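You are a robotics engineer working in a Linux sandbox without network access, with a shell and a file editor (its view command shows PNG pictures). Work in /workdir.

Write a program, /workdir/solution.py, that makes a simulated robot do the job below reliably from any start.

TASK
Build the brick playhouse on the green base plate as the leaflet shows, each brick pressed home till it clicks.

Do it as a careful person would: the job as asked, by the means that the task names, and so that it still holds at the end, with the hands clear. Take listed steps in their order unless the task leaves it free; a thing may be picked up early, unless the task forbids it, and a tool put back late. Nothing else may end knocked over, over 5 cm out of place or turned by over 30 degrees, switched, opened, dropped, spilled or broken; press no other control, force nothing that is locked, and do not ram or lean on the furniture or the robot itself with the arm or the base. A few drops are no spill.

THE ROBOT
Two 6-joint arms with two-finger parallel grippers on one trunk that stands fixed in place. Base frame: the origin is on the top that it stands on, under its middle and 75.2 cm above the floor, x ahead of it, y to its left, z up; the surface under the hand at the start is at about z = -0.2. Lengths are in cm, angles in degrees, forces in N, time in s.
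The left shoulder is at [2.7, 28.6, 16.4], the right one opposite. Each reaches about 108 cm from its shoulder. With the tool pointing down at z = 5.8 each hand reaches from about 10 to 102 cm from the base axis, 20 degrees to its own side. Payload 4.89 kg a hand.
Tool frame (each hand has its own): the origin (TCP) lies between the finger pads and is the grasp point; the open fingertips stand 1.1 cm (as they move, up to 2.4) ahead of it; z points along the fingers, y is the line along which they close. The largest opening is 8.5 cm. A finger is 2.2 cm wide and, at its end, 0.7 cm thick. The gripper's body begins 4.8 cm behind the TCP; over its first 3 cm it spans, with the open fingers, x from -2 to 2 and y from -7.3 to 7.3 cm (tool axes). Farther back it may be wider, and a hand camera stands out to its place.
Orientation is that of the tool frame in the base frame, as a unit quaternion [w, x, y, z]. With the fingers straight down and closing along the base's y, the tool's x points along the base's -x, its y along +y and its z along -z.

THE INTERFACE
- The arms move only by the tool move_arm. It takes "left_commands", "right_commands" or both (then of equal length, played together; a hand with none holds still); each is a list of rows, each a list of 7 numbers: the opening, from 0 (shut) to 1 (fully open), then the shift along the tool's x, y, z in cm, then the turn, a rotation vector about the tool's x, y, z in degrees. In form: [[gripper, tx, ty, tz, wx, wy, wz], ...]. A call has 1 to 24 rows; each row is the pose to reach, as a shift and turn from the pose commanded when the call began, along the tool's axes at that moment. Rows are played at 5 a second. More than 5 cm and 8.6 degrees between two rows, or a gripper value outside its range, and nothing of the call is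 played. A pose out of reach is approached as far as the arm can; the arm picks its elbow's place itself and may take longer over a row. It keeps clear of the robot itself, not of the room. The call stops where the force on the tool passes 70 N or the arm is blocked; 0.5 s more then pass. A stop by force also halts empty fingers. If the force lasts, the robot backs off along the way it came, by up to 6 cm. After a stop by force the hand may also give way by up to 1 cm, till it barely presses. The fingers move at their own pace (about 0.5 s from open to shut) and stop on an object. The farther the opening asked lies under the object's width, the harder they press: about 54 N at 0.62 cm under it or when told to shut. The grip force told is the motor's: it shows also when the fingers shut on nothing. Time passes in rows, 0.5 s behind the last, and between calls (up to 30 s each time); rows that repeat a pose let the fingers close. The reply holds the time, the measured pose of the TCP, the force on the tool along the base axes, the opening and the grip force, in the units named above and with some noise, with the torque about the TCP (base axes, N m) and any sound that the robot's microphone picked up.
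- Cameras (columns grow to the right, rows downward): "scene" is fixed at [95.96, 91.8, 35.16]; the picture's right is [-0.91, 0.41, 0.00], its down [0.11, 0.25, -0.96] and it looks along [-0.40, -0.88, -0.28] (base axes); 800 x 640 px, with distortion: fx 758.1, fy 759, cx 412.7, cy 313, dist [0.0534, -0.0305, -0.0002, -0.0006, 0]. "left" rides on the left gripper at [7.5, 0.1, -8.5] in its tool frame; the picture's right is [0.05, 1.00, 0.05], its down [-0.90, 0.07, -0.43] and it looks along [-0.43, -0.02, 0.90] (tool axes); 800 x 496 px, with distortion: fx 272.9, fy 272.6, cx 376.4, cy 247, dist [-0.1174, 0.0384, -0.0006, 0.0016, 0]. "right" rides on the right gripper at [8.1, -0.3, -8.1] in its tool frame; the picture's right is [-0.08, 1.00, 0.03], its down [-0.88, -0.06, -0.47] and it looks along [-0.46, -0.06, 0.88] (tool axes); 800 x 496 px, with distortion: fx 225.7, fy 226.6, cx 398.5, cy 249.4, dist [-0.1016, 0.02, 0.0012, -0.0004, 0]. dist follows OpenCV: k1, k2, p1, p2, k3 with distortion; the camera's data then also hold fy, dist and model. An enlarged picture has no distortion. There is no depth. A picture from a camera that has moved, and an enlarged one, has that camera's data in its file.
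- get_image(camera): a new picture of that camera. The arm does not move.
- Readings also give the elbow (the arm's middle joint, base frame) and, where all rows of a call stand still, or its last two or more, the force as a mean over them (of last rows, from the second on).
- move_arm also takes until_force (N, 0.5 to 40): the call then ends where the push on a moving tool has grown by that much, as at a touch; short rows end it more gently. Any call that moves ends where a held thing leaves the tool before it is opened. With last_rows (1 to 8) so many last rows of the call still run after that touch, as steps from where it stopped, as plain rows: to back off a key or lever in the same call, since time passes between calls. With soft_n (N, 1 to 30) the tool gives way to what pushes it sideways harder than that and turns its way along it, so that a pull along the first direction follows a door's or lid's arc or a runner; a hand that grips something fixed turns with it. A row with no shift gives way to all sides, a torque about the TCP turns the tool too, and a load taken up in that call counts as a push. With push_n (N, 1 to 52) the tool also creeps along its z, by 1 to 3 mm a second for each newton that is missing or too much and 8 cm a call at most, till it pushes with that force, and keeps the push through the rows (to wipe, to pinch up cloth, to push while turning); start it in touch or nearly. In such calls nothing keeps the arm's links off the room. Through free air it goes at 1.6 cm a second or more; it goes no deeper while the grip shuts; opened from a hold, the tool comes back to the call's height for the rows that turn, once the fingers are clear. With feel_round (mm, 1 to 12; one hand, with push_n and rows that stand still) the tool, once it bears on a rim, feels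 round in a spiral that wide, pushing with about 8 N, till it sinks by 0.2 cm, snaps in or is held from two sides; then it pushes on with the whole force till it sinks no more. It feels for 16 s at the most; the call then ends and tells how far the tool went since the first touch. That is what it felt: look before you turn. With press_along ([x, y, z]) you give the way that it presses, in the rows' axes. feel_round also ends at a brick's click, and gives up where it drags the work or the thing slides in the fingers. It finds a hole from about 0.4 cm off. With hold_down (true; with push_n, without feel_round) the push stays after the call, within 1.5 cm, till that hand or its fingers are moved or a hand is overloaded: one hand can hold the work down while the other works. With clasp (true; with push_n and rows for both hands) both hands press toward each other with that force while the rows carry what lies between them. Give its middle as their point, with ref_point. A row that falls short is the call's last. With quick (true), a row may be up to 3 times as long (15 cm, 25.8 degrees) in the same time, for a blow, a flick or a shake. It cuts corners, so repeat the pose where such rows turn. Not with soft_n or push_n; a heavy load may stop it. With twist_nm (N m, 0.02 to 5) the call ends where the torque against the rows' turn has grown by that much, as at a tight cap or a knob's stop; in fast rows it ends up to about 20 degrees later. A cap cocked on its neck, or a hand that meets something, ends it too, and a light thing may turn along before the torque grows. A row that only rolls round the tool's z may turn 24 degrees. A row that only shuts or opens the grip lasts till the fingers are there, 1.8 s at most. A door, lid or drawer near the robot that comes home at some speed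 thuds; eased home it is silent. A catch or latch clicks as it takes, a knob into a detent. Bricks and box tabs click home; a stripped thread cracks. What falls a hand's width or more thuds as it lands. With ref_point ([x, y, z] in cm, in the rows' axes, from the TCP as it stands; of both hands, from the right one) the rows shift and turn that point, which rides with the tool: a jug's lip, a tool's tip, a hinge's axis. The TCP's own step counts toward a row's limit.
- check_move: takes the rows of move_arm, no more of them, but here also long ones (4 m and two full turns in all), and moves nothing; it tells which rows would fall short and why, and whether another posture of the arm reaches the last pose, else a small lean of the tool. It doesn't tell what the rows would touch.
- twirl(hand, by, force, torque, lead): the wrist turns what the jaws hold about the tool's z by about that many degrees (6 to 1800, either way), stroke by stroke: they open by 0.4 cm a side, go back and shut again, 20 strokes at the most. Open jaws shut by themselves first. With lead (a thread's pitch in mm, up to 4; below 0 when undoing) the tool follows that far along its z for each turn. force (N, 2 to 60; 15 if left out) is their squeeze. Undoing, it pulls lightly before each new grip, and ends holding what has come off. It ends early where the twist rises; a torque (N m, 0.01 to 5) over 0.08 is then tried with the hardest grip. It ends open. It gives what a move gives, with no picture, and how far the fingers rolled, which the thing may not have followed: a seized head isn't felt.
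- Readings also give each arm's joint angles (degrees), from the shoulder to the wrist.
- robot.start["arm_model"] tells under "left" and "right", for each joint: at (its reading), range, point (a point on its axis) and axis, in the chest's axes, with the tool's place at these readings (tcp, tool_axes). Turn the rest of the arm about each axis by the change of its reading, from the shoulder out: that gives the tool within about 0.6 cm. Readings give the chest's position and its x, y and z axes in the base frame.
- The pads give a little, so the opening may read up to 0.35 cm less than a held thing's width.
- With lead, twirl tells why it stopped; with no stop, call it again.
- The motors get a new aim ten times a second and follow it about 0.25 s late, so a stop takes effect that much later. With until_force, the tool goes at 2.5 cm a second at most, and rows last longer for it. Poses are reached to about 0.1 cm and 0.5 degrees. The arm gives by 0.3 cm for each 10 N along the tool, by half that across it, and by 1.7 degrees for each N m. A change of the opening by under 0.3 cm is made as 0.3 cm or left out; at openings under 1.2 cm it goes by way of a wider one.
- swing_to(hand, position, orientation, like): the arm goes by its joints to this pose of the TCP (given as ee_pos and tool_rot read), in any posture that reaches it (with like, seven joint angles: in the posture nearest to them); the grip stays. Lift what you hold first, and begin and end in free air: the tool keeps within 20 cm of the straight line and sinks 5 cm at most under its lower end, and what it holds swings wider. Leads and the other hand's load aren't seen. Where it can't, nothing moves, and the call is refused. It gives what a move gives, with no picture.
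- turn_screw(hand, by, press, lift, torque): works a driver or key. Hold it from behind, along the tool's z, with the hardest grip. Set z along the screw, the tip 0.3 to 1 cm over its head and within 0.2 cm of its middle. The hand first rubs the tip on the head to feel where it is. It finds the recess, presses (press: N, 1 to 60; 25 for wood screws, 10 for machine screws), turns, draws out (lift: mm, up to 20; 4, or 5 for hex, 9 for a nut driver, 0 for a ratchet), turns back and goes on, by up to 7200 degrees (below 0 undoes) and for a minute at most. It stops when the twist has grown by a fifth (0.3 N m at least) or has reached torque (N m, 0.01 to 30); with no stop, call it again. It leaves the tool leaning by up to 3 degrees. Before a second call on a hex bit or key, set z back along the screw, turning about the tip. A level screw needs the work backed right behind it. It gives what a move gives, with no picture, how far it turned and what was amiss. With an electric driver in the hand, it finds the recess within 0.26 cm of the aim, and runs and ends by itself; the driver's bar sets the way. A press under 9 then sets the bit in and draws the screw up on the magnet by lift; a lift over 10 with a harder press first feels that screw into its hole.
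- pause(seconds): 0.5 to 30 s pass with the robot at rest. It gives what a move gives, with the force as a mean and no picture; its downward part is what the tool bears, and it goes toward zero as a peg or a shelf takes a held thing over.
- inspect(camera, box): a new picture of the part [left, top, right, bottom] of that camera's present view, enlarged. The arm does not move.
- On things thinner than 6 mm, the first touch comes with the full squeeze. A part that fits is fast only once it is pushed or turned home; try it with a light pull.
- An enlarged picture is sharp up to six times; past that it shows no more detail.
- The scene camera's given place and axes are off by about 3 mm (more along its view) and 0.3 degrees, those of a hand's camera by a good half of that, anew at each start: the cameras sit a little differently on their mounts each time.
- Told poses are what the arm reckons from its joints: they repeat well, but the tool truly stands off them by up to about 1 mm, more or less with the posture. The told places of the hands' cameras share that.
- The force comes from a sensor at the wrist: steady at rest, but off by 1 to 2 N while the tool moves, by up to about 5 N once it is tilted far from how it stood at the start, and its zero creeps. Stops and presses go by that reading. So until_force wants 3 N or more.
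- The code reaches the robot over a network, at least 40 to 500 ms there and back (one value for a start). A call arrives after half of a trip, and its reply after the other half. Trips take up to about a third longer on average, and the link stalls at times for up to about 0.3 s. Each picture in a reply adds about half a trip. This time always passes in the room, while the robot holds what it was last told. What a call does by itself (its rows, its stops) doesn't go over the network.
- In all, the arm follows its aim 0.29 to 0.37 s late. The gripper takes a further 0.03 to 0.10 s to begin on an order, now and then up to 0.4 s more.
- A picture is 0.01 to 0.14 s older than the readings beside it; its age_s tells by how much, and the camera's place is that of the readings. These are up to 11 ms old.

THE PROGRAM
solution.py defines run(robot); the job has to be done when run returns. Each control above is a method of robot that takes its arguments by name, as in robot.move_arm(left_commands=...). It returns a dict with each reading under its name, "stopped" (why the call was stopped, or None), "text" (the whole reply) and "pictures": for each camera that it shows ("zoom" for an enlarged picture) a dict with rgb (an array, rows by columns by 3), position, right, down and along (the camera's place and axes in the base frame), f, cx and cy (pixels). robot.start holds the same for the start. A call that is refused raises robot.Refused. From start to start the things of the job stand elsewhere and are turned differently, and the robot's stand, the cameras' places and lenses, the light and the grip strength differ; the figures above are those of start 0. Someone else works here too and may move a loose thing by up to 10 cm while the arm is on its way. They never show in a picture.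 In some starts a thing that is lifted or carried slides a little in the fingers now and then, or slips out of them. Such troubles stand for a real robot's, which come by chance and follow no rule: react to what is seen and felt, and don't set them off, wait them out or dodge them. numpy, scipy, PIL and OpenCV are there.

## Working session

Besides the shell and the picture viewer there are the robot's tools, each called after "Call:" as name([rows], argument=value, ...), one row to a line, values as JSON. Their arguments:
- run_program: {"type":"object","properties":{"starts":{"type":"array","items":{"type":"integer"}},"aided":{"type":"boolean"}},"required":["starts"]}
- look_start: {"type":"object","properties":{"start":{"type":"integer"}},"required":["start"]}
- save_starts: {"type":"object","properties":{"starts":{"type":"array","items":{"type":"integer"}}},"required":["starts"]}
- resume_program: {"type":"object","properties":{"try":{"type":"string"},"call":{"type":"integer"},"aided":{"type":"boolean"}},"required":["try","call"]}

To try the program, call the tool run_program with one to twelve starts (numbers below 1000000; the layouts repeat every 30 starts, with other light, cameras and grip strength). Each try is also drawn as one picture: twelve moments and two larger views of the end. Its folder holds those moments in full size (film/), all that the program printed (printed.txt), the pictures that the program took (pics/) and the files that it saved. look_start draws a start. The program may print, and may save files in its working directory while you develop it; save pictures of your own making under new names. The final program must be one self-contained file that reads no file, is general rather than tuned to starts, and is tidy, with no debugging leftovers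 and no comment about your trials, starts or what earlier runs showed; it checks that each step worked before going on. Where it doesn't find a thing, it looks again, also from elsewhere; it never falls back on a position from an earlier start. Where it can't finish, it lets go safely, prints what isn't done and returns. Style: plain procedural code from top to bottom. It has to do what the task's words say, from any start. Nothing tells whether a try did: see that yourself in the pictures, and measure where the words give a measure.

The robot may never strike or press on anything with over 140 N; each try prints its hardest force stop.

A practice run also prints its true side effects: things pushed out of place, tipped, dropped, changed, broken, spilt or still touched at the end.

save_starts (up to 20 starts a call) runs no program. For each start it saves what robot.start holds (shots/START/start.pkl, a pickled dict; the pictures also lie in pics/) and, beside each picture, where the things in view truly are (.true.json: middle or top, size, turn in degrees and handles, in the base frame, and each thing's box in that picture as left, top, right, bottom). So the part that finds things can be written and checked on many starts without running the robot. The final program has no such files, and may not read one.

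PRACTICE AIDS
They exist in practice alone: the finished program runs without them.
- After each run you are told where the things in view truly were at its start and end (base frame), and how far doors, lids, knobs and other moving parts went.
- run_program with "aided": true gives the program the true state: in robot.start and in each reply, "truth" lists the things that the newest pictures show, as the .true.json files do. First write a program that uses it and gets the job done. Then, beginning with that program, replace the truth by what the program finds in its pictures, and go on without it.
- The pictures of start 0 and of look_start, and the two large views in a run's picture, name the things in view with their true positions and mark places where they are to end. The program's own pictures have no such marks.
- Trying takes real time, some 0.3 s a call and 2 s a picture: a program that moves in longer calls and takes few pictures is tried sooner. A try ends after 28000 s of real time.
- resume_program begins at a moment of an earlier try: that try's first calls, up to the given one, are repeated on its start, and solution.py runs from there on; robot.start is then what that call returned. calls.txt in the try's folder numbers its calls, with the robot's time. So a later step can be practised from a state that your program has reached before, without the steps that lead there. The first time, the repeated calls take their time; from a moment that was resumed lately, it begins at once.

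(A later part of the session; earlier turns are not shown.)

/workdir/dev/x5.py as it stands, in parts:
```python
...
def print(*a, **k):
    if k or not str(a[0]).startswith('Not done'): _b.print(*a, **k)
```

View /workdir/dev/m2.png

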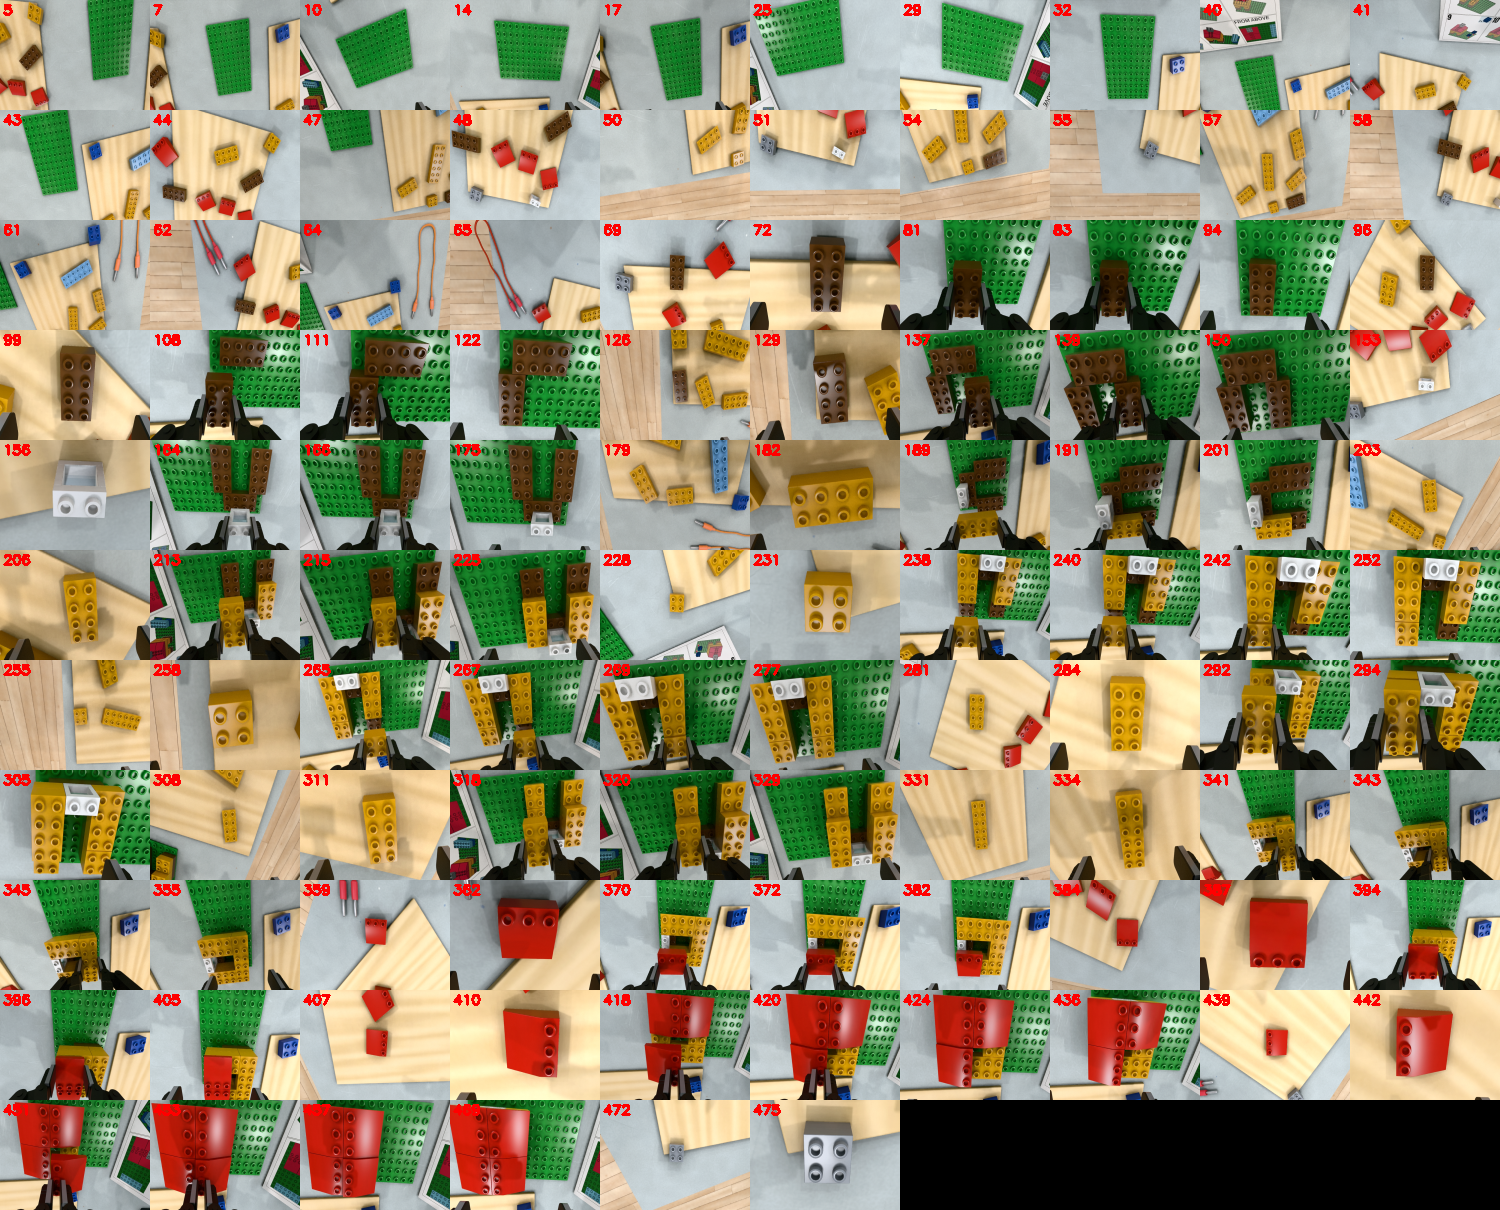

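```bash
cd /workdir && md5sum solution.py dev/keep/final_033.py && cat > solution.py <<'E'
def run(robot):
    print(robot.start["text"])
E
awk '{d=$2-p; p=$2; printf "%s%s:%.1f ", substr($4,1,1),$1,d}' runs/033_start60011/calls.txt; sed -n 140,260p src/c_motion.py
```

```text
fba1678eb07336c1111781cfffa00e8b  solution.py
fba1678eb07336c1111781cfffa00e8b  dev/keep/final_033.py
g1:0.1 m2:3.4 m3:2.1 i4:0.1 m5:1.5 i6:0.0 m7:3.6 i8:0.1 m9:5.2 m10:1.5 i11:0.0 m12:3.6 i13:0.1 m14:2.6 m15:3.1 m16:1.1 m17:3.0 m18:3.5 i19:0.0 m20:5.2 m21:1.7 i22:0.1 m23:3.6 i24:0.0 m25:2.6 m26:3.8 m27:1.3 m28:1.3 m29:2.4 i30:0.1 i31:0.5 m32:2.7 i33:0.0 i34:0.6 m35:2.1 i36:0.1 i37:0.7 m38:2.4 i39:0.1 i40:0.5 m41:3.0 i42:0.1 i43:0.7 m44:1.6 i45:0.1 i46:1.1 m47:2.8 i48:0.0 i49:1.0 m50:2.0 i51:0.1 i52:0.8 m53:2.5 m54:3.7 i55:0.1 g56:0.8 m57:2.2 i58:0.1 m59:1.4 m60:3.4 m61:1.9 m62:1.3 g63:0.1 m64:5.4 i65:0.1 m66:3.4 i67:0.0 m68:1.3 m69:1.0 m70:1.1 m71:1.1 m72:1.2 m73:1.3 m74:1.3 m75:1.3 i76:0.0 m77:3.2 i78:0.1 g79:0.9 m80:2.6 i81:0.1 m82:1.9 m83:3.5 m84:1.8 m85:1.3 g86:0.1 m87:5.6 m88:0.9 i89:0.1 m90:4.0 i91:0.1 m92:1.2 m93:1.1 m94:1.0 m95:1.1 m96:1.1 m97:1.3 m98:1.2 m99:1.3 m100:1.5 i101:0.0 m102:5.2 m103:3.4 i104:0.0 g105:0.9 m106:2.2 i107:0.1 m108:1.3 m109:3.5 m110:1.3 m111:1.2 g112:0.1 m113:4.9 i114:0.1 m115:4.0 i116:0.1 m117:1.2 m118:1.1 m119:1.1 m120:1.0 m121:1.3 m122:1.3 m123:1.3 m124:1.4 i125:0.1 m126:4.4 m127:3.4 i128:0.1 g129:0.6 m130:2.7 i131:0.1 m132:1.1 m133:5.1 m134:1.3 m135:1.3 g136:0.0 m137:4.6 i138:0.0 m139:3.5 i140:0.0 m141:1.3 m142:1.0 m143:1.1 m144:1.1 m145:1.2 m146:1.3 m147:1.5 i148:0.1 m149:4.6 m150:3.3 i151:0.1 g152:0.6 m153:2.4 i154:0.1 m155:1.4 m156:3.4 m157:1.9 m158:1.3 g159:0.0 m160:4.9 i161:0.1 m162:5.2 i163:0.1 m164:1.2 m165:1.1 m166:1.1 m167:1.0 m168:1.1 m169:1.3 m170:1.3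 m171:1.2 i172:0.1 m173:3.9 i174:0.1 g175:0.7 m176:3.1 i177:0.1 m178:1.3 m179:3.5 m180:1.9 m181:1.3 g182:0.0 m183:5.0 i184:0.1 m185:5.1 i186:0.0 m187:1.3 m188:1.1 m189:1.0 m190:1.1 m191:2.1 m192:1.3 m193:1.3 m194:1.4 i195:0.1 m196:4.0 m197:4.7 i198:0.0 g199:0.4 m200:2.1 i201:0.1 m202:1.3 m203:3.5 m204:1.9 m205:1.2 g206:0.1 m207:4.2 i208:0.1 m209:1.8 i210:0.0 m211:4.0 i212:0.1 m213:1.4 m214:1.1 m215:1.0 m216:1.1 m217:1.3 m218:1.2 m219:1.3 m220:1.5 i221:0.0 m222:4.5 m223:3.3 i224:0.0 g225:0.6 m226:2.2 i227:0.1 m228:1.3 m229:3.5 m230:1.8 m231:1.3 g232:0.1 m233:4.5 i234:0.1 m235:1.8 i236:0.1 m237:4.0 i238:0.1 m239:1.2 m240:1.0 m241:1.1 m242:1.1 m243:1.3 m244:1.2 m245:1.5 i246:0.1 m247:4.3 m248:2.7 i249:0.0 g250:0.5 m251:2.2 i252:0.0 m253:1.4 m254:3.5 m255:2.0 m256:1.3 g257:0.1 m258:5.5 m259:1.5 i260:0.1 m261:4.0 i262:0.1 m263:1.2 m264:1.0 m265:1.1 m266:1.1 m267:1.1 m268:1.2 m269:1.3 m270:1.3 m271:1.4 i272:0.1 m273:4.2 m274:2.3 i275:0.1 g276:0.4 m277:2.2 i278:0.1 m279:1.3 m280:3.6 m281:1.3 m282:1.2 g283:0.1 m284:4.2 i285:0.1 m286:4.2 i287:0.1 m288:1.2 m289:1.1 m290:1.1 m291:1.0 m292:1.1 m293:1.3 m294:2.1 m295:1.5 i296:0.0 m297:3.2 i298:0.1 g299:0.4 m300:2.1 i301:0.1 m302:1.3 m303:3.5 m304:1.9 m305:1.3 g306:0.0 m307:4.1 i308:0.0 m309:4.2 i310:0.1 m311:3.0 i312:0.1 m313:1.2 m314:1.1 m315:1.1 m316:1.1 m317:1.0 m318:1.3 m319:1.3 m320:1.2 m321:1.5 i322:0.1 m323:2.8 m324:1.6 i325:0.1 g326:0.4 m327:2.3 i328:0.1 m329:1.3 m330:3.5 m331:1.9 m332:1.2 g333:0.1 m334:5.6 m335:0.8 i336:0.1 m337:3.2 i338:0.1 m339:1.2 m340:1.1 m341:1.0 m342:1.1 m343:1.1 m344:1.3 m345:1.2 m346:1.3 m347:1.3 i348:0.0 m349:2.4 i350:0.1 g351:0.4 m352:2.2 i353:0.1 m354:1.3 m355:3.5 m356:2.2 m357:1.3 g358:0.1 m359:4.3 i360:0.1 m361:4.0 i362:0.1 m363:1.2 m364:1.1 m365:1.1 m366:1.0 m367:1.1 m368:1.3 m369:1.3 m370:1.2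 i371:0.1 m372:2.8 i373:0.1 g374:0.4 m375:2.1 i376:0.0 m377:1.6 m378:3.4 m379:0.9 m380:1.3 m381:1.2 g382:0.1 m383:4.8 i384:0.0 m385:4.0 i386:0.1 m387:1.4 m388:1.3 m389:1.5 i390:0.0 m391:1.8 m392:3.3 m393:1.0 m394:1.1 m395:1.1 m396:1.1 m397:1.0 m398:1.1 m399:1.3 m400:1.2 m401:1.7 i402:0.1 m403:4.9 i404:0.0 g405:0.4 m406:2.1 i407:0.0 m408:1.6 m409:3.6 m410:0.8 m411:1.3 m412:1.3 g413:0.0 m414:5.6 m415:1.3 i416:0.1 m417:4.4 i418:0.1 m419:1.4 m420:1.3 m421:1.5 i422:0.0 m423:1.2 m424:3.4 m425:1.0 m426:1.1 m427:1.1 m428:1.0 m429:1.1 m430:1.1 m431:1.4 m432:1.3 m433:1.5 i434:0.1 m435:4.0 i436:0.0 g437:0.4 m438:2.2 i439:0.0 m440:1.4 m441:3.4 m442:2.1 m443:1.3 g444:0.1 m445:5.6 m446:0.9 i447:0.1 m448:3.2 i449:0.0 m450:1.3 m451:1.0 m452:1.1 m453:1.1 m454:1.0 m455:1.3 m456:1.3 m457:1.5 i458:0.0 m459:3.8 m460:2.7 i461:0.1 g462:0.3 m463:2.4 i464:0.1 m465:1.3 m466:3.5 m467:1.8 m468:1.3 g469:0.1 m470:4.8 i471:0.1 m472:4.8 i473:0.1 m474:3.4 i475:0.1 m476:1.2 m477:1.1 m478:1.0 m479:1.1 m480:1.3 m481:1.2 m482:1.5 i483:0.1 m484:1.6 m485:3.6 m486:1.1 m487:1.0 m488:1.1 m489:1.1 m490:1.0 m491:1.3 m492:1.3 m493:1.7 i494:0.0 m495:5.1 m496:1.9 g497:0.1 m498:3.0 m499:1.6 i500:0.1 m501:3.1 i502:0.0 m503:3.8 i504:0.0 m505:2.0 m506:4.5 m507:1.9 m508:1.2 g509:0.1 m510:4.2 m511:3.9 m512:1.3 m513:1.3 m514:3.1 i515:0.0 m516:3.5 i517:0.1 g518:0.4 m519:2.1 i520:0.0 m521:1.4 m522:3.5 m523:1.8 m524:1.3 g525:0.1 m526:5.6 m527:4.3 i528:0.1 m529:4.6 i530:0.1 m531:3.3 i532:0.1 m533:1.2 m534:1.0 m535:1.1 m536:1.1 m537:2.9 i538:0.1 m539:1.2 m540:1.1 m541:1.1 m542:1.0 m543:1.3 m544:1.3 m545:1.4 i546:0.1 m547:5.2 m548:4.3 i549:0.0 g550:0.5 m551:2.3 i552:0.0 m553:1.6 m554:3.5 m555:0.9 m556:1.0 m557:1.3 g558:0.0 m559:4.6 i560:0.1 m561:4.0 i562:0.1 m563:3.3 i564:0.1 m565:1.4 m566:1.3 m567:1.7 i568:0.0 m569:1.7 m570:3.1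 m571:1.1 m572:1.1 m573:1.1 m574:1.0 m575:1.1 m576:1.3 m577:1.2 m578:1.5 i579:0.1 m580:3.9 g581:0.1     now, aim = measured(hand), poses[-1]
    if stopped:
        way = [pose for start, goal in zip([world[hand]["aim"]] + poses, poses)
               for pose in path(hand, start, goal, 0.04)]
        aim = min(way, key=lambda pose: length(pose[:3, 3] - now[:3, 3]))
    error, load = inverse(aim) @ now, length(force_on(hand))
    if length(error[:3, 3]) > 0.3 + 0.07 * load or length(turn_of(error)) > 1.2 + 0.2 * load:
        aim = now
    elif load < 6:
        aim = aim @ shift(*error[:3, 3] * [0.6, 0.6, 0.3 * (load < 2)]) @ turn(*0.4 * turn_of(error))
    world[hand]["aim"] = aim


def move(hand, *legs, **options):
    """Takes a hand along legs, each a goal and the length of the steps that lead to it."""
    poses = [world[hand]["aim"]]
    for goal, step in legs:
        poses += path(hand, poses[-1], goal, step)
    return play({hand: poses[1:]}, **options)


def set_fingers(hand, gap):
    world[hand]["gap"] = gap
    play({hand: [world[hand]["aim"]] * 2})


def raised(pose, height):
    """The pose, lifted to this height if it lies lower."""
    return shift(z=max(height - pose[2, 3], 0)) @ pose


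def standing_things():
    """Kind and pose of all that is known to stand on the table."""
    things = [(brick["kind"], brick["pose"]) for brick in world["loose"]]
    if world["plate"] is not None:
        things += [(kind, world["plate"] @ pose) for kind, pose in world["built"]]
    return things


def travel(hand, goal):
    """Takes a hand to a pose, with its fingers and its load clear of all that stands on the way."""
    other, = set(HANDS) - {hand}
    park(other)
    start, load = world[hand]["aim"], world[hand]["load"]
    way = np.linspace(start[:2, 3], goal[:2, 3], 20)
    tops = [top_of(*thing) for thing in standing_things() if length(way - thing[1][:2, 3]).min() < 14]
    hanging = 2.5 if load is None else max(pose[2, 3] - foot_of(load["kind"], pose @ load["held"])
                                           for pose in (start, goal))
    height = max(tops + [world["table"] + 3.2]) + 1.8 + hanging
    while height < HIGH + 3 and not all(clear_of_stand(hand, pose, 7)
                                        for pose in path(hand, raised(start, height), raised(goal, height))):
        height += 2
    poses = [raised(start, height), raised(goal, height), goal]
    legs = [(pose, ROW_SHIFT if load is None else 3.0)
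            for pose, last in zip(poses, [start] + poses) if not np.allclose(pose, last)]
    return not legs or move(hand, *legs)


def park(*hands, aside=39):
    """Folds the arms back, out of each other's way."""
    paths = {}
    for hand in hands:
        start, goal = world[hand]["aim"], shift(36, aside * HANDS[hand], HIGH + 3)
        if length(start[:3, 3] - goal[:3, 3]) > 1:
            paths[hand] = path(hand, start, raised(start, HIGH - 3)) + path(hand, raised(start, HIGH - 3), goal)
    if paths:
        play(paths)


def rest():
    """Folds both arms so that the upper arms keep well behind the leaflet's stand."""
    park(*HANDS, aside=29)


def look(hand, points):
    """An enlarged picture of these points from a hand's camera."""
    whole = dict(world[hand]["lens"], pose=measured(hand) @ world[hand]["mount"])
    size = np.array(whole["rgb"].shape[1::-1])
    pixels = project(whole, points)
    low = np.clip(pixels.min(0), 0, size - 40)
    high = np.clip(pixels.max(0), low + 40, size)
    reply = world["robot"].inspect(camera=hand, box=[int(side) for side in (*low, *high)])
    listen(reply)
    picture = reply["pictures"]["zoom"]
    return make_view(picture, camera_pose(picture) @ world[hand]["camera error"])


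def look_down(hand, spot, height=HIGH, yaw=0.0, half=(12, 18)):
    """Takes a hand over a spot and looks at the table round it."""
    if world[hand]["load"] is None:
        world[hand]["gap"] = FULL_GAP
    frame = shift(*spot[:2]) @ turn(z=yaw)
    while not clear_of_stand(hand, frame @ shift(1, 0, height), 7):
        height += 2
    travel(hand, frame @ shift(1, 0, height))
    return look(hand, carry(frame, mesh([-half[0], half[0]], [-half[1], half[1]], [2.5])))


def hand_for(spot):
    """The hand that is at work with a brick, or else the one on the spot's side."""
    return max(HANDS, key=lambda hand: (world[hand]["load"] is not None, HANDS[hand] * spot[1]))
```

Call:
resume_program(try="033_start60011", call=191)

```text
start 60011: the program ran to its end; ended at 299 s after 0 calls; force stops 0; side effects: house is still touched; picture: runs/034_start60011/film.png
truly, at the start (base frame, cm): green base plate middle [47.2, 11.1, -0.1], turned -178.0 degrees; brown two-by-four brick middle [53.0, -38.2, 1.4], turned 81.0 degrees; brown two-by-four brick middle [48.6, -14.4, 1.4], turned 121.0 degrees; brown two-by-four brick middle [67.2, 48.6, 1.4], turned 103.0 degrees; white one-by-two window frame middle [65.9, -19.3, 2.3], turned 68.0 degrees; yellow two-by-four brick middle [60.6, 49.1, 1.4], turned -56.0 degrees; yellow two-by-four brick middle [63.5, 31.1, 1.4], turned 117.0 degrees; yellow two-by-two brick middle [39.5, -10.1, 1.4], turned 63.0 degrees; yellow two-by-two brick middle [68.4, 40.3, 1.4], turned 100.0 degrees; yellow two-by-four brick middle [42.8, -22.3, 1.4], turned -74.0 degrees; yellow two-by-four brick middle [52.1, 50.0, 1.4], turned 14.0 degrees; yellow two-by-six brick middle [57.9, 40.1, 1.4], turned -5.0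 degrees; red three-by-three sloped brick middle [60.1, -15.2, 1.4], turned -165.0 degrees; red three-by-three sloped brick middle [55.0, -28.7, 1.4], turned 24.0 degrees; red three-by-three sloped brick middle [43.2, -39.2, 1.1], turned 33.0 degrees; red three-by-three sloped brick middle [56.5, -21.9, 1.4], turned -12.0 degrees
truly, at the end (base frame, cm): green base plate middle [42.2, 13.7, 0.1], turned -178.0 degrees; brown two-by-four brick middle [47.1, 10.7, 1.4], turned 2.0 degrees; brown two-by-four brick middle [50.1, 15.6, 1.4], turned -88.0 degrees; brown two-by-four brick middle [43.7, 15.4, 1.4], turned 92.0 degrees; white one-by-two window frame middle [47.1, 9.9, 4.3], turned 2.0 degrees; yellow two-by-four brick middle [43.9, 12.2, 3.3], turned -88.0 degrees; yellow two-by-four brick middle [63.5, 31.1, 1.4], turned 117.0 degrees; yellow two-by-two brick middle [39.5, -10.1, 1.4], turned 63.0 degrees; yellow two-by-two brick middle [68.4, 40.3, 1.4], turned 100.0 degrees; yellow two-by-four brick middle [42.8, -22.3, 1.4], turned -74.0 degrees; yellow two-by-four brick middle [50.3, 12.4, 3.3], turned -88.0 degrees; yellow two-by-six brick middle [57.9, 40.1, 1.4], turned -5.0 degrees; red three-by-three sloped brick middle [60.1, -15.2, 1.4], turned -165.0 degrees; red three-by-three sloped brick middle [55.0, -28.7, 1.4], turned 24.0 degrees; red three-by-three sloped brick middle [43.2, -39.2, 1.1], turned 33.0 degrees; red three-by-three sloped brick middle [56.5, -21.9, 1.4], turned -12.0 degrees
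time: 299.1
left_ee_pos: [43.85, 12.17, 5.43]
left_tool_rot: [0.001, 0.693, 0.721, 0.001]
left_force: [0.0, -0.3, -0.9]
left_torque: [0.01, 0.01, 0.01]
left_finger_gap: 3.16
left_gripper_force: 72.9
left_joint angles: [22.1, 12.4, 0.0, 123.8, 136.2, 90.0, -65.6]
left_elbow: [14.21, 37.91, 57.91]
right_ee_pos: [35.91, -38.95, 32.07]
right_tool_rot: [0.0, 0.002, 1.0, -0.002]
right_force: [0.5, 1.1, -0.5]
right_torque: [-0.15, 0.05, -0.03]
right_finger_gap: 8.48
right_gripper_force: 0.0
right_joint angles: [-20.5, -31.4, 0.0, 116.2, 84.9, 90.2, -20.3]
right_elbow: [-14.49, -33.6, 52.68]
left joints allow a turn about the tool's z of: [110.0, -240.0]
chest position: [0.0, -0.01, 16.4]
chest axes: [[1.0, 0.0, 0.0], [0.0, 1.0, 0.0], [0.0, 0.0, 1.0]]
```

Call:
resume_program(try="033_start60011", call=537)

```text
start 60011: the program ran to its end; ended at 820 s after 0 calls; force stops 0; side effects: house is still touched; picture: runs/035_start60011/film.png
truly, at the start (base frame, cm): green base plate middle [47.2, 11.1, -0.1], turned -178.0 degrees; brown two-by-four brick middle [53.0, -38.2, 1.4], turned 81.0 degrees; brown two-by-four brick middle [48.6, -14.4, 1.4], turned 121.0 degrees; brown two-by-four brick middle [67.2, 48.6, 1.4], turned 103.0 degrees; white one-by-two window frame middle [65.9, -19.3, 2.3], turned 68.0 degrees; yellow two-by-four brick middle [60.6, 49.1, 1.4], turned -56.0 degrees; yellow two-by-four brick middle [63.5, 31.1, 1.4], turned 117.0 degrees; yellow two-by-two brick middle [39.5, -10.1, 1.4], turned 63.0 degrees; yellow two-by-two brick middle [68.4, 40.3, 1.4], turned 100.0 degrees; yellow two-by-four brick middle [42.8, -22.3, 1.4], turned -74.0 degrees; yellow two-by-four brick middle [52.1, 50.0, 1.4], turned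 14.0 degrees; yellow two-by-six brick middle [57.9, 40.1, 1.4], turned -5.0 degrees; red three-by-three sloped brick middle [60.1, -15.2, 1.4], turned -165.0 degrees; red three-by-three sloped brick middle [55.0, -28.7, 1.4], turned 24.0 degrees; red three-by-three sloped brick middle [43.2, -39.2, 1.1], turned 33.0 degrees; red three-by-three sloped brick middle [56.5, -21.9, 1.4], turned -12.0 degrees
truly, at the end (base frame, cm): green base plate middle [42.8, 13.7, -0.1], turned -180.0 degrees; brown two-by-four brick middle [47.6, 10.5, 1.2], turned 0.0 degrees; brown two-by-four brick middle [50.8, 15.4, 1.2], turned -90.0 degrees; brown two-by-four brick middle [44.4, 15.3, 1.2], turned 90.0 degrees; white one-by-two window frame middle [47.6, 9.7, 4.1], turned 0.0 degrees; yellow two-by-four brick middle [44.4, 12.1, 3.1], turned -90.0 degrees; yellow two-by-four brick middle [44.4, 12.1, 5.1], turned 90.0 degrees; yellow two-by-two brick middle [50.8, 17.0, 3.1], turned 0.0 degrees; yellow two-by-two brick middle [44.4, 16.9, 3.1], turned 90.0 degrees; yellow two-by-four brick middle [50.8, 12.2, 5.1], turned 90.0 degrees; yellow two-by-four brick middle [50.8, 12.2, 3.1], turned -90.0 degrees; yellow two-by-six brick middle [47.6, 16.9, 5.1], turned 0.0 degrees; red three-by-three sloped brick middle [45.2, 11.3, 7.0], turned -180.0 degrees; red three-by-three sloped brick middle [45.2, 16.1, 7.0], turned -180.0 degrees; red three-by-three sloped brick middle [50.0, 11.4, 7.0], turned 0.0 degrees; red three-by-three sloped brick middle [50.0, 16.2, 7.0], turned 0.0 degrees
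time: 819.6
left_ee_pos: [34.37, 10.45, 3.6]
left_tool_rot: [-0.002, 1.0, 0.002, 0.003]
left_force: [-0.2, -0.6, -0.2]
left_torque: [0.12, -0.06, 0.04]
left_finger_gap: 3.16
left_gripper_force: 73.1
left_joint angles: [29.9, 7.9, 0.0, 133.6, 141.7, 90.4, -150.0]
left_elbow: [10.71, 38.51, 58.51]
right_ee_pos: [36.03, -39.01, 31.99]
right_tool_rot: [-0.001, 0.0, 1.0, 0.0]
right_force: [0.9, 0.1, 0.5]
right_torque: [0.01, 0.11, -0.03]
right_finger_gap: 8.48
right_gripper_force: 0.1
right_joint angles: [-20.6, -31.1, 0.0, 116.1, 84.9, 90.1, -20.7]
right_elbow: [-14.3, -33.6, 52.8]
left joints allow a turn about the tool's z of: [20.0, -320.0]
chest position: [0.0, -0.01, 16.4]
chest axes: [[1.0, 0.0, 0.0], [0.0, 1.0, 0.0], [0.0, 0.0, 1.0]]
stopped in row 10 (left hand): the force on the tool changed by as much as was asked; the commanded pose now lies on the row's line, as far along as the tool got
```

Call:
resume_program(try="033_start60011", call=575)

```text
start 60011: the program ran to its end; ended at 876 s after 0 calls; force stops 1, the hardest at 70 N; side effects: house is still touched; picture: runs/036_start60011/film.png
truly, at the start (base frame, cm): green base plate middle [47.2, 11.1, -0.1], turned -178.0 degrees; brown two-by-four brick middle [53.0, -38.2, 1.4], turned 81.0 degrees; brown two-by-four brick middle [48.6, -14.4, 1.4], turned 121.0 degrees; brown two-by-four brick middle [67.2, 48.6, 1.4], turned 103.0 degrees; white one-by-two window frame middle [65.9, -19.3, 2.3], turned 68.0 degrees; yellow two-by-four brick middle [60.6, 49.1, 1.4], turned -56.0 degrees; yellow two-by-four brick middle [63.5, 31.1, 1.4], turned 117.0 degrees; yellow two-by-two brick middle [39.5, -10.1, 1.4], turned 63.0 degrees; yellow two-by-two brick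 middle [68.4, 40.3, 1.4], turned 100.0 degrees; yellow two-by-four brick middle [42.8, -22.3, 1.4], turned -74.0 degrees; yellow two-by-four brick middle [52.1, 50.0, 1.4], turned 14.0 degrees; yellow two-by-six brick middle [57.9, 40.1, 1.4], turned -5.0 degrees; red three-by-three sloped brick middle [60.1, -15.2, 1.4], turned -165.0 degrees; red three-by-three sloped brick middle [55.0, -28.7, 1.4], turned 24.0 degrees; red three-by-three sloped brick middle [43.2, -39.2, 1.1], turned 33.0 degrees; red three-by-three sloped brick middle [56.5, -21.9, 1.4], turned -12.0 degrees
truly, at the end (base frame, cm): green base plate middle [43.0, 13.7, -0.1], turned -180.0 degrees; brown two-by-four brick middle [47.8, 10.5, 1.2], turned 0.0 degrees; brown two-by-four brick middle [51.0, 15.4, 1.2], turned -90.0 degrees; brown two-by-four brick middle [44.6, 15.3, 1.2], turned 90.0 degrees; white one-by-two window frame middle [47.9, 9.7, 4.1], turned 0.0 degrees; yellow two-by-four brick middle [44.6, 12.1, 3.1], turned -89.0 degrees; yellow two-by-four brick middle [44.6, 12.1, 5.1], turned 91.0 degrees; yellow two-by-two brick middle [51.0, 17.0, 3.1], turned 0.0 degrees; yellow two-by-two brick middle [44.6, 16.9, 3.1], turned 90.0 degrees; yellow two-by-four brick middle [51.0, 12.2, 5.1], turned 90.0 degrees; yellow two-by-four brick middle [51.0, 12.2, 3.1], turned -90.0 degrees; yellow two-by-six brick middle [47.8, 16.9, 5.1], turned 0.0 degrees; red three-by-three sloped brick middle [45.4, 11.3, 7.0], turned -179.0 degrees; red three-by-three sloped brick middle [45.4, 16.1, 7.0], turned -180.0 degrees; red three-by-three sloped brick middle [50.2, 11.4, 7.0], turned 1.0 degrees; red three-by-three sloped brick middle [50.2, 16.2, 7.0], turned 1.0 degrees
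time: 875.6
left_ee_pos: [35.04, 13.58, 6.66]
left_tool_rot: [-0.001, 0.71, -0.705, 0.001]
left_force: [-2.1, -1.1, 32.0]
left_torque: [0.14, 0.07, 0.02]
left_finger_gap: 0.0
left_gripper_force: 63.8
left_joint angles: [25.1, 1.2, 0.0, 134.5, 135.8, 90.0, 115.6]
left_elbow: [6.51, 41.01, 58.91]
right_ee_pos: [36.02, -39.01, 32.0]
right_tool_rot: [-0.001, 0.0, 1.0, 0.0]
right_force: [0.1, 0.0, 0.3]
right_torque: [0.03, 0.01, -0.03]
right_finger_gap: 8.48
right_gripper_force: 0.1
right_joint angles: [-20.6, -31.1, 0.0, 116.1, 84.9, 90.1, -20.7]
right_elbow: [-14.3, -33.6, 52.8]
left joints allow a turn about the tool's z of: [290.0, -60.0]
chest position: [0.0, -0.01, 16.4]
chest axes: [[1.0, 0.0, 0.0004], [0.0, 1.0, 0.0001], [-0.0004, -0.0001, 1.0]]
stops so far: 1, the hardest at 70 N
```

Call:
resume_program(try="033_start60011", call=556)

```text
start 60011: the program ran to its end; ended at 848 s after 0 calls; force stops 1, the hardest at 70 N; side effects: house is still touched; picture: runs/037_start60011/film.png
truly, at the start (base frame, cm): green base plate middle [47.2, 11.1, -0.1], turned -178.0 degrees; brown two-by-four brick middle [53.0, -38.2, 1.4], turned 81.0 degrees; brown two-by-four brick middle [48.6, -14.4, 1.4], turned 121.0 degrees; brown two-by-four brick middle [67.2, 48.6, 1.4], turned 103.0 degrees; white one-by-two window frame middle [65.9, -19.3, 2.3], turned 68.0 degrees; yellow two-by-four brick middle [60.6, 49.1, 1.4], turned -56.0 degrees; yellow two-by-four brick middle [63.5, 31.1, 1.4], turned 117.0 degrees; yellow two-by-two brick middle [39.5, -10.1, 1.4], turned 63.0 degrees; yellow two-by-two brick middle [68.4, 40.3, 1.4], turned 100.0 degrees; yellow two-by-four brick middle [42.8, -22.3, 1.4], turned -74.0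 degrees; yellow two-by-four brick middle [52.1, 50.0, 1.4], turned 14.0 degrees; yellow two-by-six brick middle [57.9, 40.1, 1.4], turned -5.0 degrees; red three-by-three sloped brick middle [60.1, -15.2, 1.4], turned -165.0 degrees; red three-by-three sloped brick middle [55.0, -28.7, 1.4], turned 24.0 degrees; red three-by-three sloped brick middle [43.2, -39.2, 1.1], turned 33.0 degrees; red three-by-three sloped brick middle [56.5, -21.9, 1.4], turned -12.0 degrees
truly, at the end (base frame, cm): green base plate middle [42.7, 13.7, -0.1], turned -180.0 degrees; brown two-by-four brick middle [47.5, 10.5, 1.2], turned 0.0 degrees; brown two-by-four brick middle [50.7, 15.3, 1.2], turned -90.0 degrees; brown two-by-four brick middle [44.3, 15.3, 1.2], turned 90.0 degrees; white one-by-two window frame middle [47.5, 9.7, 4.1], turned 0.0 degrees; yellow two-by-four brick middle [44.3, 12.1, 3.1], turned -90.0 degrees; yellow two-by-four brick middle [44.3, 12.1, 5.1], turned 90.0 degrees; yellow two-by-two brick middle [50.7, 16.9, 3.1], turned 0.0 degrees; yellow two-by-two brick middle [44.3, 16.9, 3.1], turned 90.0 degrees; yellow two-by-four brick middle [50.7, 12.1, 5.1], turned 90.0 degrees; yellow two-by-four brick middle [50.7, 12.1, 3.1], turned -90.0 degrees; yellow two-by-six brick middle [47.5, 16.9, 5.1], turned 0.0 degrees; red three-by-three sloped brick middle [45.1, 11.3, 7.0], turned -180.0 degrees; red three-by-three sloped brick middle [45.1, 16.1, 7.0], turned -180.0 degrees; red three-by-three sloped brick middle [49.9, 11.3, 7.0], turned 0.0 degrees; red three-by-three sloped brick middle [49.9, 16.1, 7.0], turned 0.0 degrees
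time: 847.5
left_ee_pos: [44.07, 42.96, 4.49]
left_tool_rot: [0.001, 0.828, -0.561, -0.003]
left_force: [0.2, -0.6, 0.2]
left_mean force: [-1.19, -1.35, 6.67]
left_torque: [0.12, 0.04, 0.02]
left_finger_gap: 2.52
left_gripper_force: 36.7
left_joint angles: [-21.9, 1.0, 0.0, 139.3, 140.0, 90.2, 89.9]
left_elbow: [6.91, 41.6, 58.9]
right_ee_pos: [36.02, -38.99, 31.97]
right_tool_rot: [-0.001, 0.0, 1.0, -0.001]
right_force: [0.3, 0.2, 0.4]
right_mean force: [0.52, 0.3, 0.36]
right_torque: [-0.01, 0.03, -0.02]
right_finger_gap: 8.48
right_gripper_force: 0.1
right_joint angles: [-20.6, -31.1, 0.0, 116.1, 84.9, 90.1, -20.7]
right_elbow: [-14.29, -33.59, 52.8]
left joints allow a turn about the tool's z of: [260.0, -80.0]
chest position: [0.0, -0.01, 16.4]
chest axes: [[1.0, 0.0, 0.0], [0.0, 1.0, 0.0], [0.0, 0.0, 1.0]]
stops so far: 1, the hardest at 70 N
stopped in row 1 (left hand): the force on the tool passed its limit at 70 N (the readings are from after the stop); the commanded pose is now the measured one
```

```bash
cd /workdir && cp dev/keep/final_033.py solution.py && cat src/e_task.py; grep -l "passed its limit" runs/*/log.txt runs/*/printed.txt 2>/dev/null
```

```text
# ---------------------------------------------------------------- choosing a grip

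def hand_points(gap):
    """Points on the fingers, their links, the camera and the gripper's body, from between the fingertips."""
    fingers = np.concatenate([
        mesh(np.linspace(-1.1, 1.1, 7), [0, 0.35, 0.7], [0, 0.35]),
        mesh(np.linspace(-1.1, 1.1, 5), [0, 0.7, 1.35], np.linspace(0.8, 3.6, 5)),
        mesh(np.linspace(-2, 2, 5), [0, 1.2, 2.4], [4.0]),
        mesh(np.linspace(-2, 2, 5), [3, 4.5], [6.0])]) + [0, gap / 2, 0]
    return np.concatenate([fingers, fingers * [1, -1, 1], mesh([-11, -8.5, -6], [-2.5, 0, 2.5], [7.8]),
                           mesh([4.2], [-3, 0, 3], [10, 12.5, 15])])


def room_for(tips, gap, things):
    """The least distance between the hand, with its fingertips at this pose, and the things."""
    points = carry(tips, hand_points(gap))
    near = [thing for thing in things if length(thing[1][:2, 3] - tips[:2, 3]) < 18]
    return min([gaps_to(points, *thing).min() for thing in near] + [5.0])


def room_on_table(tips, gap, brick):
    """The least distance between the hand and the table with all on it but this brick."""
    others = [thing for thing in standing_things() if not same_place({"pose": thing[1]}, brick)]
    return min(room_for(tips, gap, others), carry(tips, hand_points(gap))[:, 2].min() - world["table"])


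def grips_on(kind):
    """The ways to hold a brick: the fingertips' pose on it, the width held and a cost."""
    long, wide, height = size_of(kind)
    studs = studs_of(kind)
    level = height - (1.6 if kind == "window" else 1.0)
    ways = []
    if kind != "roof slope":
        reach = min(long / 2 - 1.1, 1.7)
        ways += [(shift(x, 0, level), wide, abs(x) + (kind == "window"))
                 for x in np.arange(-1.6, 1.7, 0.4) if abs(x) < reach]
    if long < 7:
        middle = -0.6 if kind == "roof slope" else 0.0
        ways += [(shift(0, middle + y, level) @ turn(z=90), long, 0.1 * long + 2 * abs(y))
                 for y in (-0.3, 0, 0.3)]
    if kind == "window":
        ways += [(shift(z=0.8) @ tips, width, cost + 1.5) for tips, width, cost in ways]
    else:
        over_studs = np.ptp(studs[:, 1]) + 2 * STUD_RADIUS
        ways += [(shift(x, studs[:, 1].mean(), height + 0.12), over_studs, 3 + abs(x))
                 for x in np.unique(studs[:, 0])[1:] - PITCH / 2]
    return [{"tips": tips @ turn(z=flip), "width": width, "cost": cost, "by studs": tips[2, 3] > height}
            for tips, width, cost in ways for flip in (0, 180)]


def hand_pose(tips, width):
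    return tips @ shift(z=tip_length(width))


def awkwardness(hand, pose):
    """A cost for a wrist near its stop and for a camera or an upper arm near the leaflet's stand."""
    camera = max(12 - gap_to_stand(carry(pose, [-10, 0, 8])), 0)
    return max(abs(wrist_angle(hand, pose)) - 100, 0) / 150 + 0.3 * (camera + crowding(hand, pose))


def placing_grips(hand, kind, target):
    """The grips with which a brick can be brought to its place on the plate."""
    grips = []
    for grip in grips_on(kind):
        tips = shift(z=0.35 * grip["by studs"]) @ target @ grip["tips"]
        pose = hand_pose(world["plate"] @ tips, grip["width"])
        room = room_for(tips, grip["width"] + 0.5, world["built"])
        if room > (0.0 if grip["by studs"] else 0.25) and reachable(hand, pose):
            outlook = 0.08 * length(carry(tips, [-8, 0, 0])[:2])
            grips.append(dict(grip, cost=grip["cost"] + outlook + awkwardness(hand, pose)))
    return grips


def misses_at(pose):
    """How often a grip at about this pose of the hand has failed for the present brick."""
    return sum(abs(carry(pose - other, 3 * np.eye(3))).max() < 0.7 for other in world["missed"])


def best_pick(hand, brick, grips):
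    """The best of the grips for a brick as it lies, or None."""
    kind, (long, wide, _) = brick["kind"], size_of(brick["kind"])
    picks = []
    for spin in range(0, 360, 360 if kind == "roof slope" else 90 if long == wide else 180):
        for grip in grips:
            tips = brick["pose"] @ turn(z=spin) @ grip["tips"]
            pose = hand_pose(tips, grip["width"])
            for slack in (0.55,) if grip["by studs"] else (1.0, 0.5):
                gap = grip["width"] + slack
                room = room_on_table(tips, gap, brick)
                fits = room > (0.03 if grip["by studs"] else 0.12)
                if fits and reachable(hand, pose) and misses_at(pose) < 2:
                    cost = grip["cost"] + awkwardness(hand, pose) + 5 * max(0.5 - room, 0) - slack
                    cost += misses_at(pose)
                    picks.append(dict(grip, cost=cost, hand=hand, brick=brick, spin=spin, gap=gap))
    return min(picks, key=lambda pick: pick["cost"], default=None)


def choose_pick(bricks, target):
    """The best hand, brick and grip for a place on the plate, or None."""
    picks = []
    for hand in HANDS if bricks else ():
        grips = placing_grips(hand, bricks[0]["kind"], target)
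        for brick in bricks:
            across = -HANDS[hand] * brick["pose"][1, 3]
            pick = best_pick(hand, brick, grips) if across < 22 and tilt_of(brick["pose"]) < 35 else None
            if pick:
                picks.append(dict(pick, cost=pick["cost"] + 0.3 * max(across + 5, 0)))
    return min(picks, key=lambda pick: pick["cost"], default=None)

runs/015_start8/log.txt
runs/018_start15/log.txt
runs/037_start60011/printed.txt
```

```bash
cd /workdir && cat dev/build.py; ls dev; ls runs/031_* -d | head -3; ls runs/$(ls runs | grep ^031 | head -1)
```

```text
"""build.py [final] [stop=N] [resume=RUN:BRICK] [extra=file]: concatenates src/*.py into solution.py"""
import sys,glob,pickle
o=dict(a.split('=') if '=' in a else (a,1) for a in sys.argv[1:])
s=''.join(open(f).read() for f in sorted(glob.glob('src/*.py')))
def states(run):
    f=open(glob.glob(f'runs/{run}*/**/states.pkl',recursive=True)[0],'rb')
    while True:
        try: yield pickle.load(f)
        except EOFError: return
if 'final' not in o:
    res=None
    if 'resume' in o:
        run,k=o['resume'].split(':'); e=[e for e in states(run) if e[0]=='brick' and len(e[2]['built'])==int(k)][0]; res=pickle.dumps(e[1:]); print('resume at call',e[1])
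    s+=open('dev/debug_tail.py').read()+f"_STOP={o.get('stop',99)}\n_RESUME={res!r}\n"
    if 'extra' in o: s+=open(o['extra']).read()
compile(s,'solution.py','exec'); open('solution.py','w').write(s)
build.py
colours.pkl
common.py
debug_tail.py
ed.py
ends.py
homes.pkl
keep
leafA.png
leafB.png
leafall.py
leaflets.pkl
lib0.py
log.sh
m1.png
m2.png
montage.py
rect_leaf.py
replay.py
seg.sh
sift.pkl
sink.py
st.sh
stand.py
stands.pkl
sum.py
t1.py
t10.py
t11.py
t12.py
t13.py
t14.py
t15.py
t16.py
t17.py
t2.py
t20.py
t21.py
t22.py
t23.py
t24.py
t25.py
t26.py
t27.py
t28.py
t29.py
t3.py
t30.py
t31.py
t32.py
t33.py
t34.py
t4.py
t5.py
t6.py
t7.py
t8.py
t9.py
vis.py
x1.py
x2.py
x3.py
x4.py
x5.py
x6.py
runs/031_start2010
runs/031_start2011
runs/031_start2012
calls.txt
film
film.png
log.txt
pics
printed.txt
solution.py
states.pkl
```

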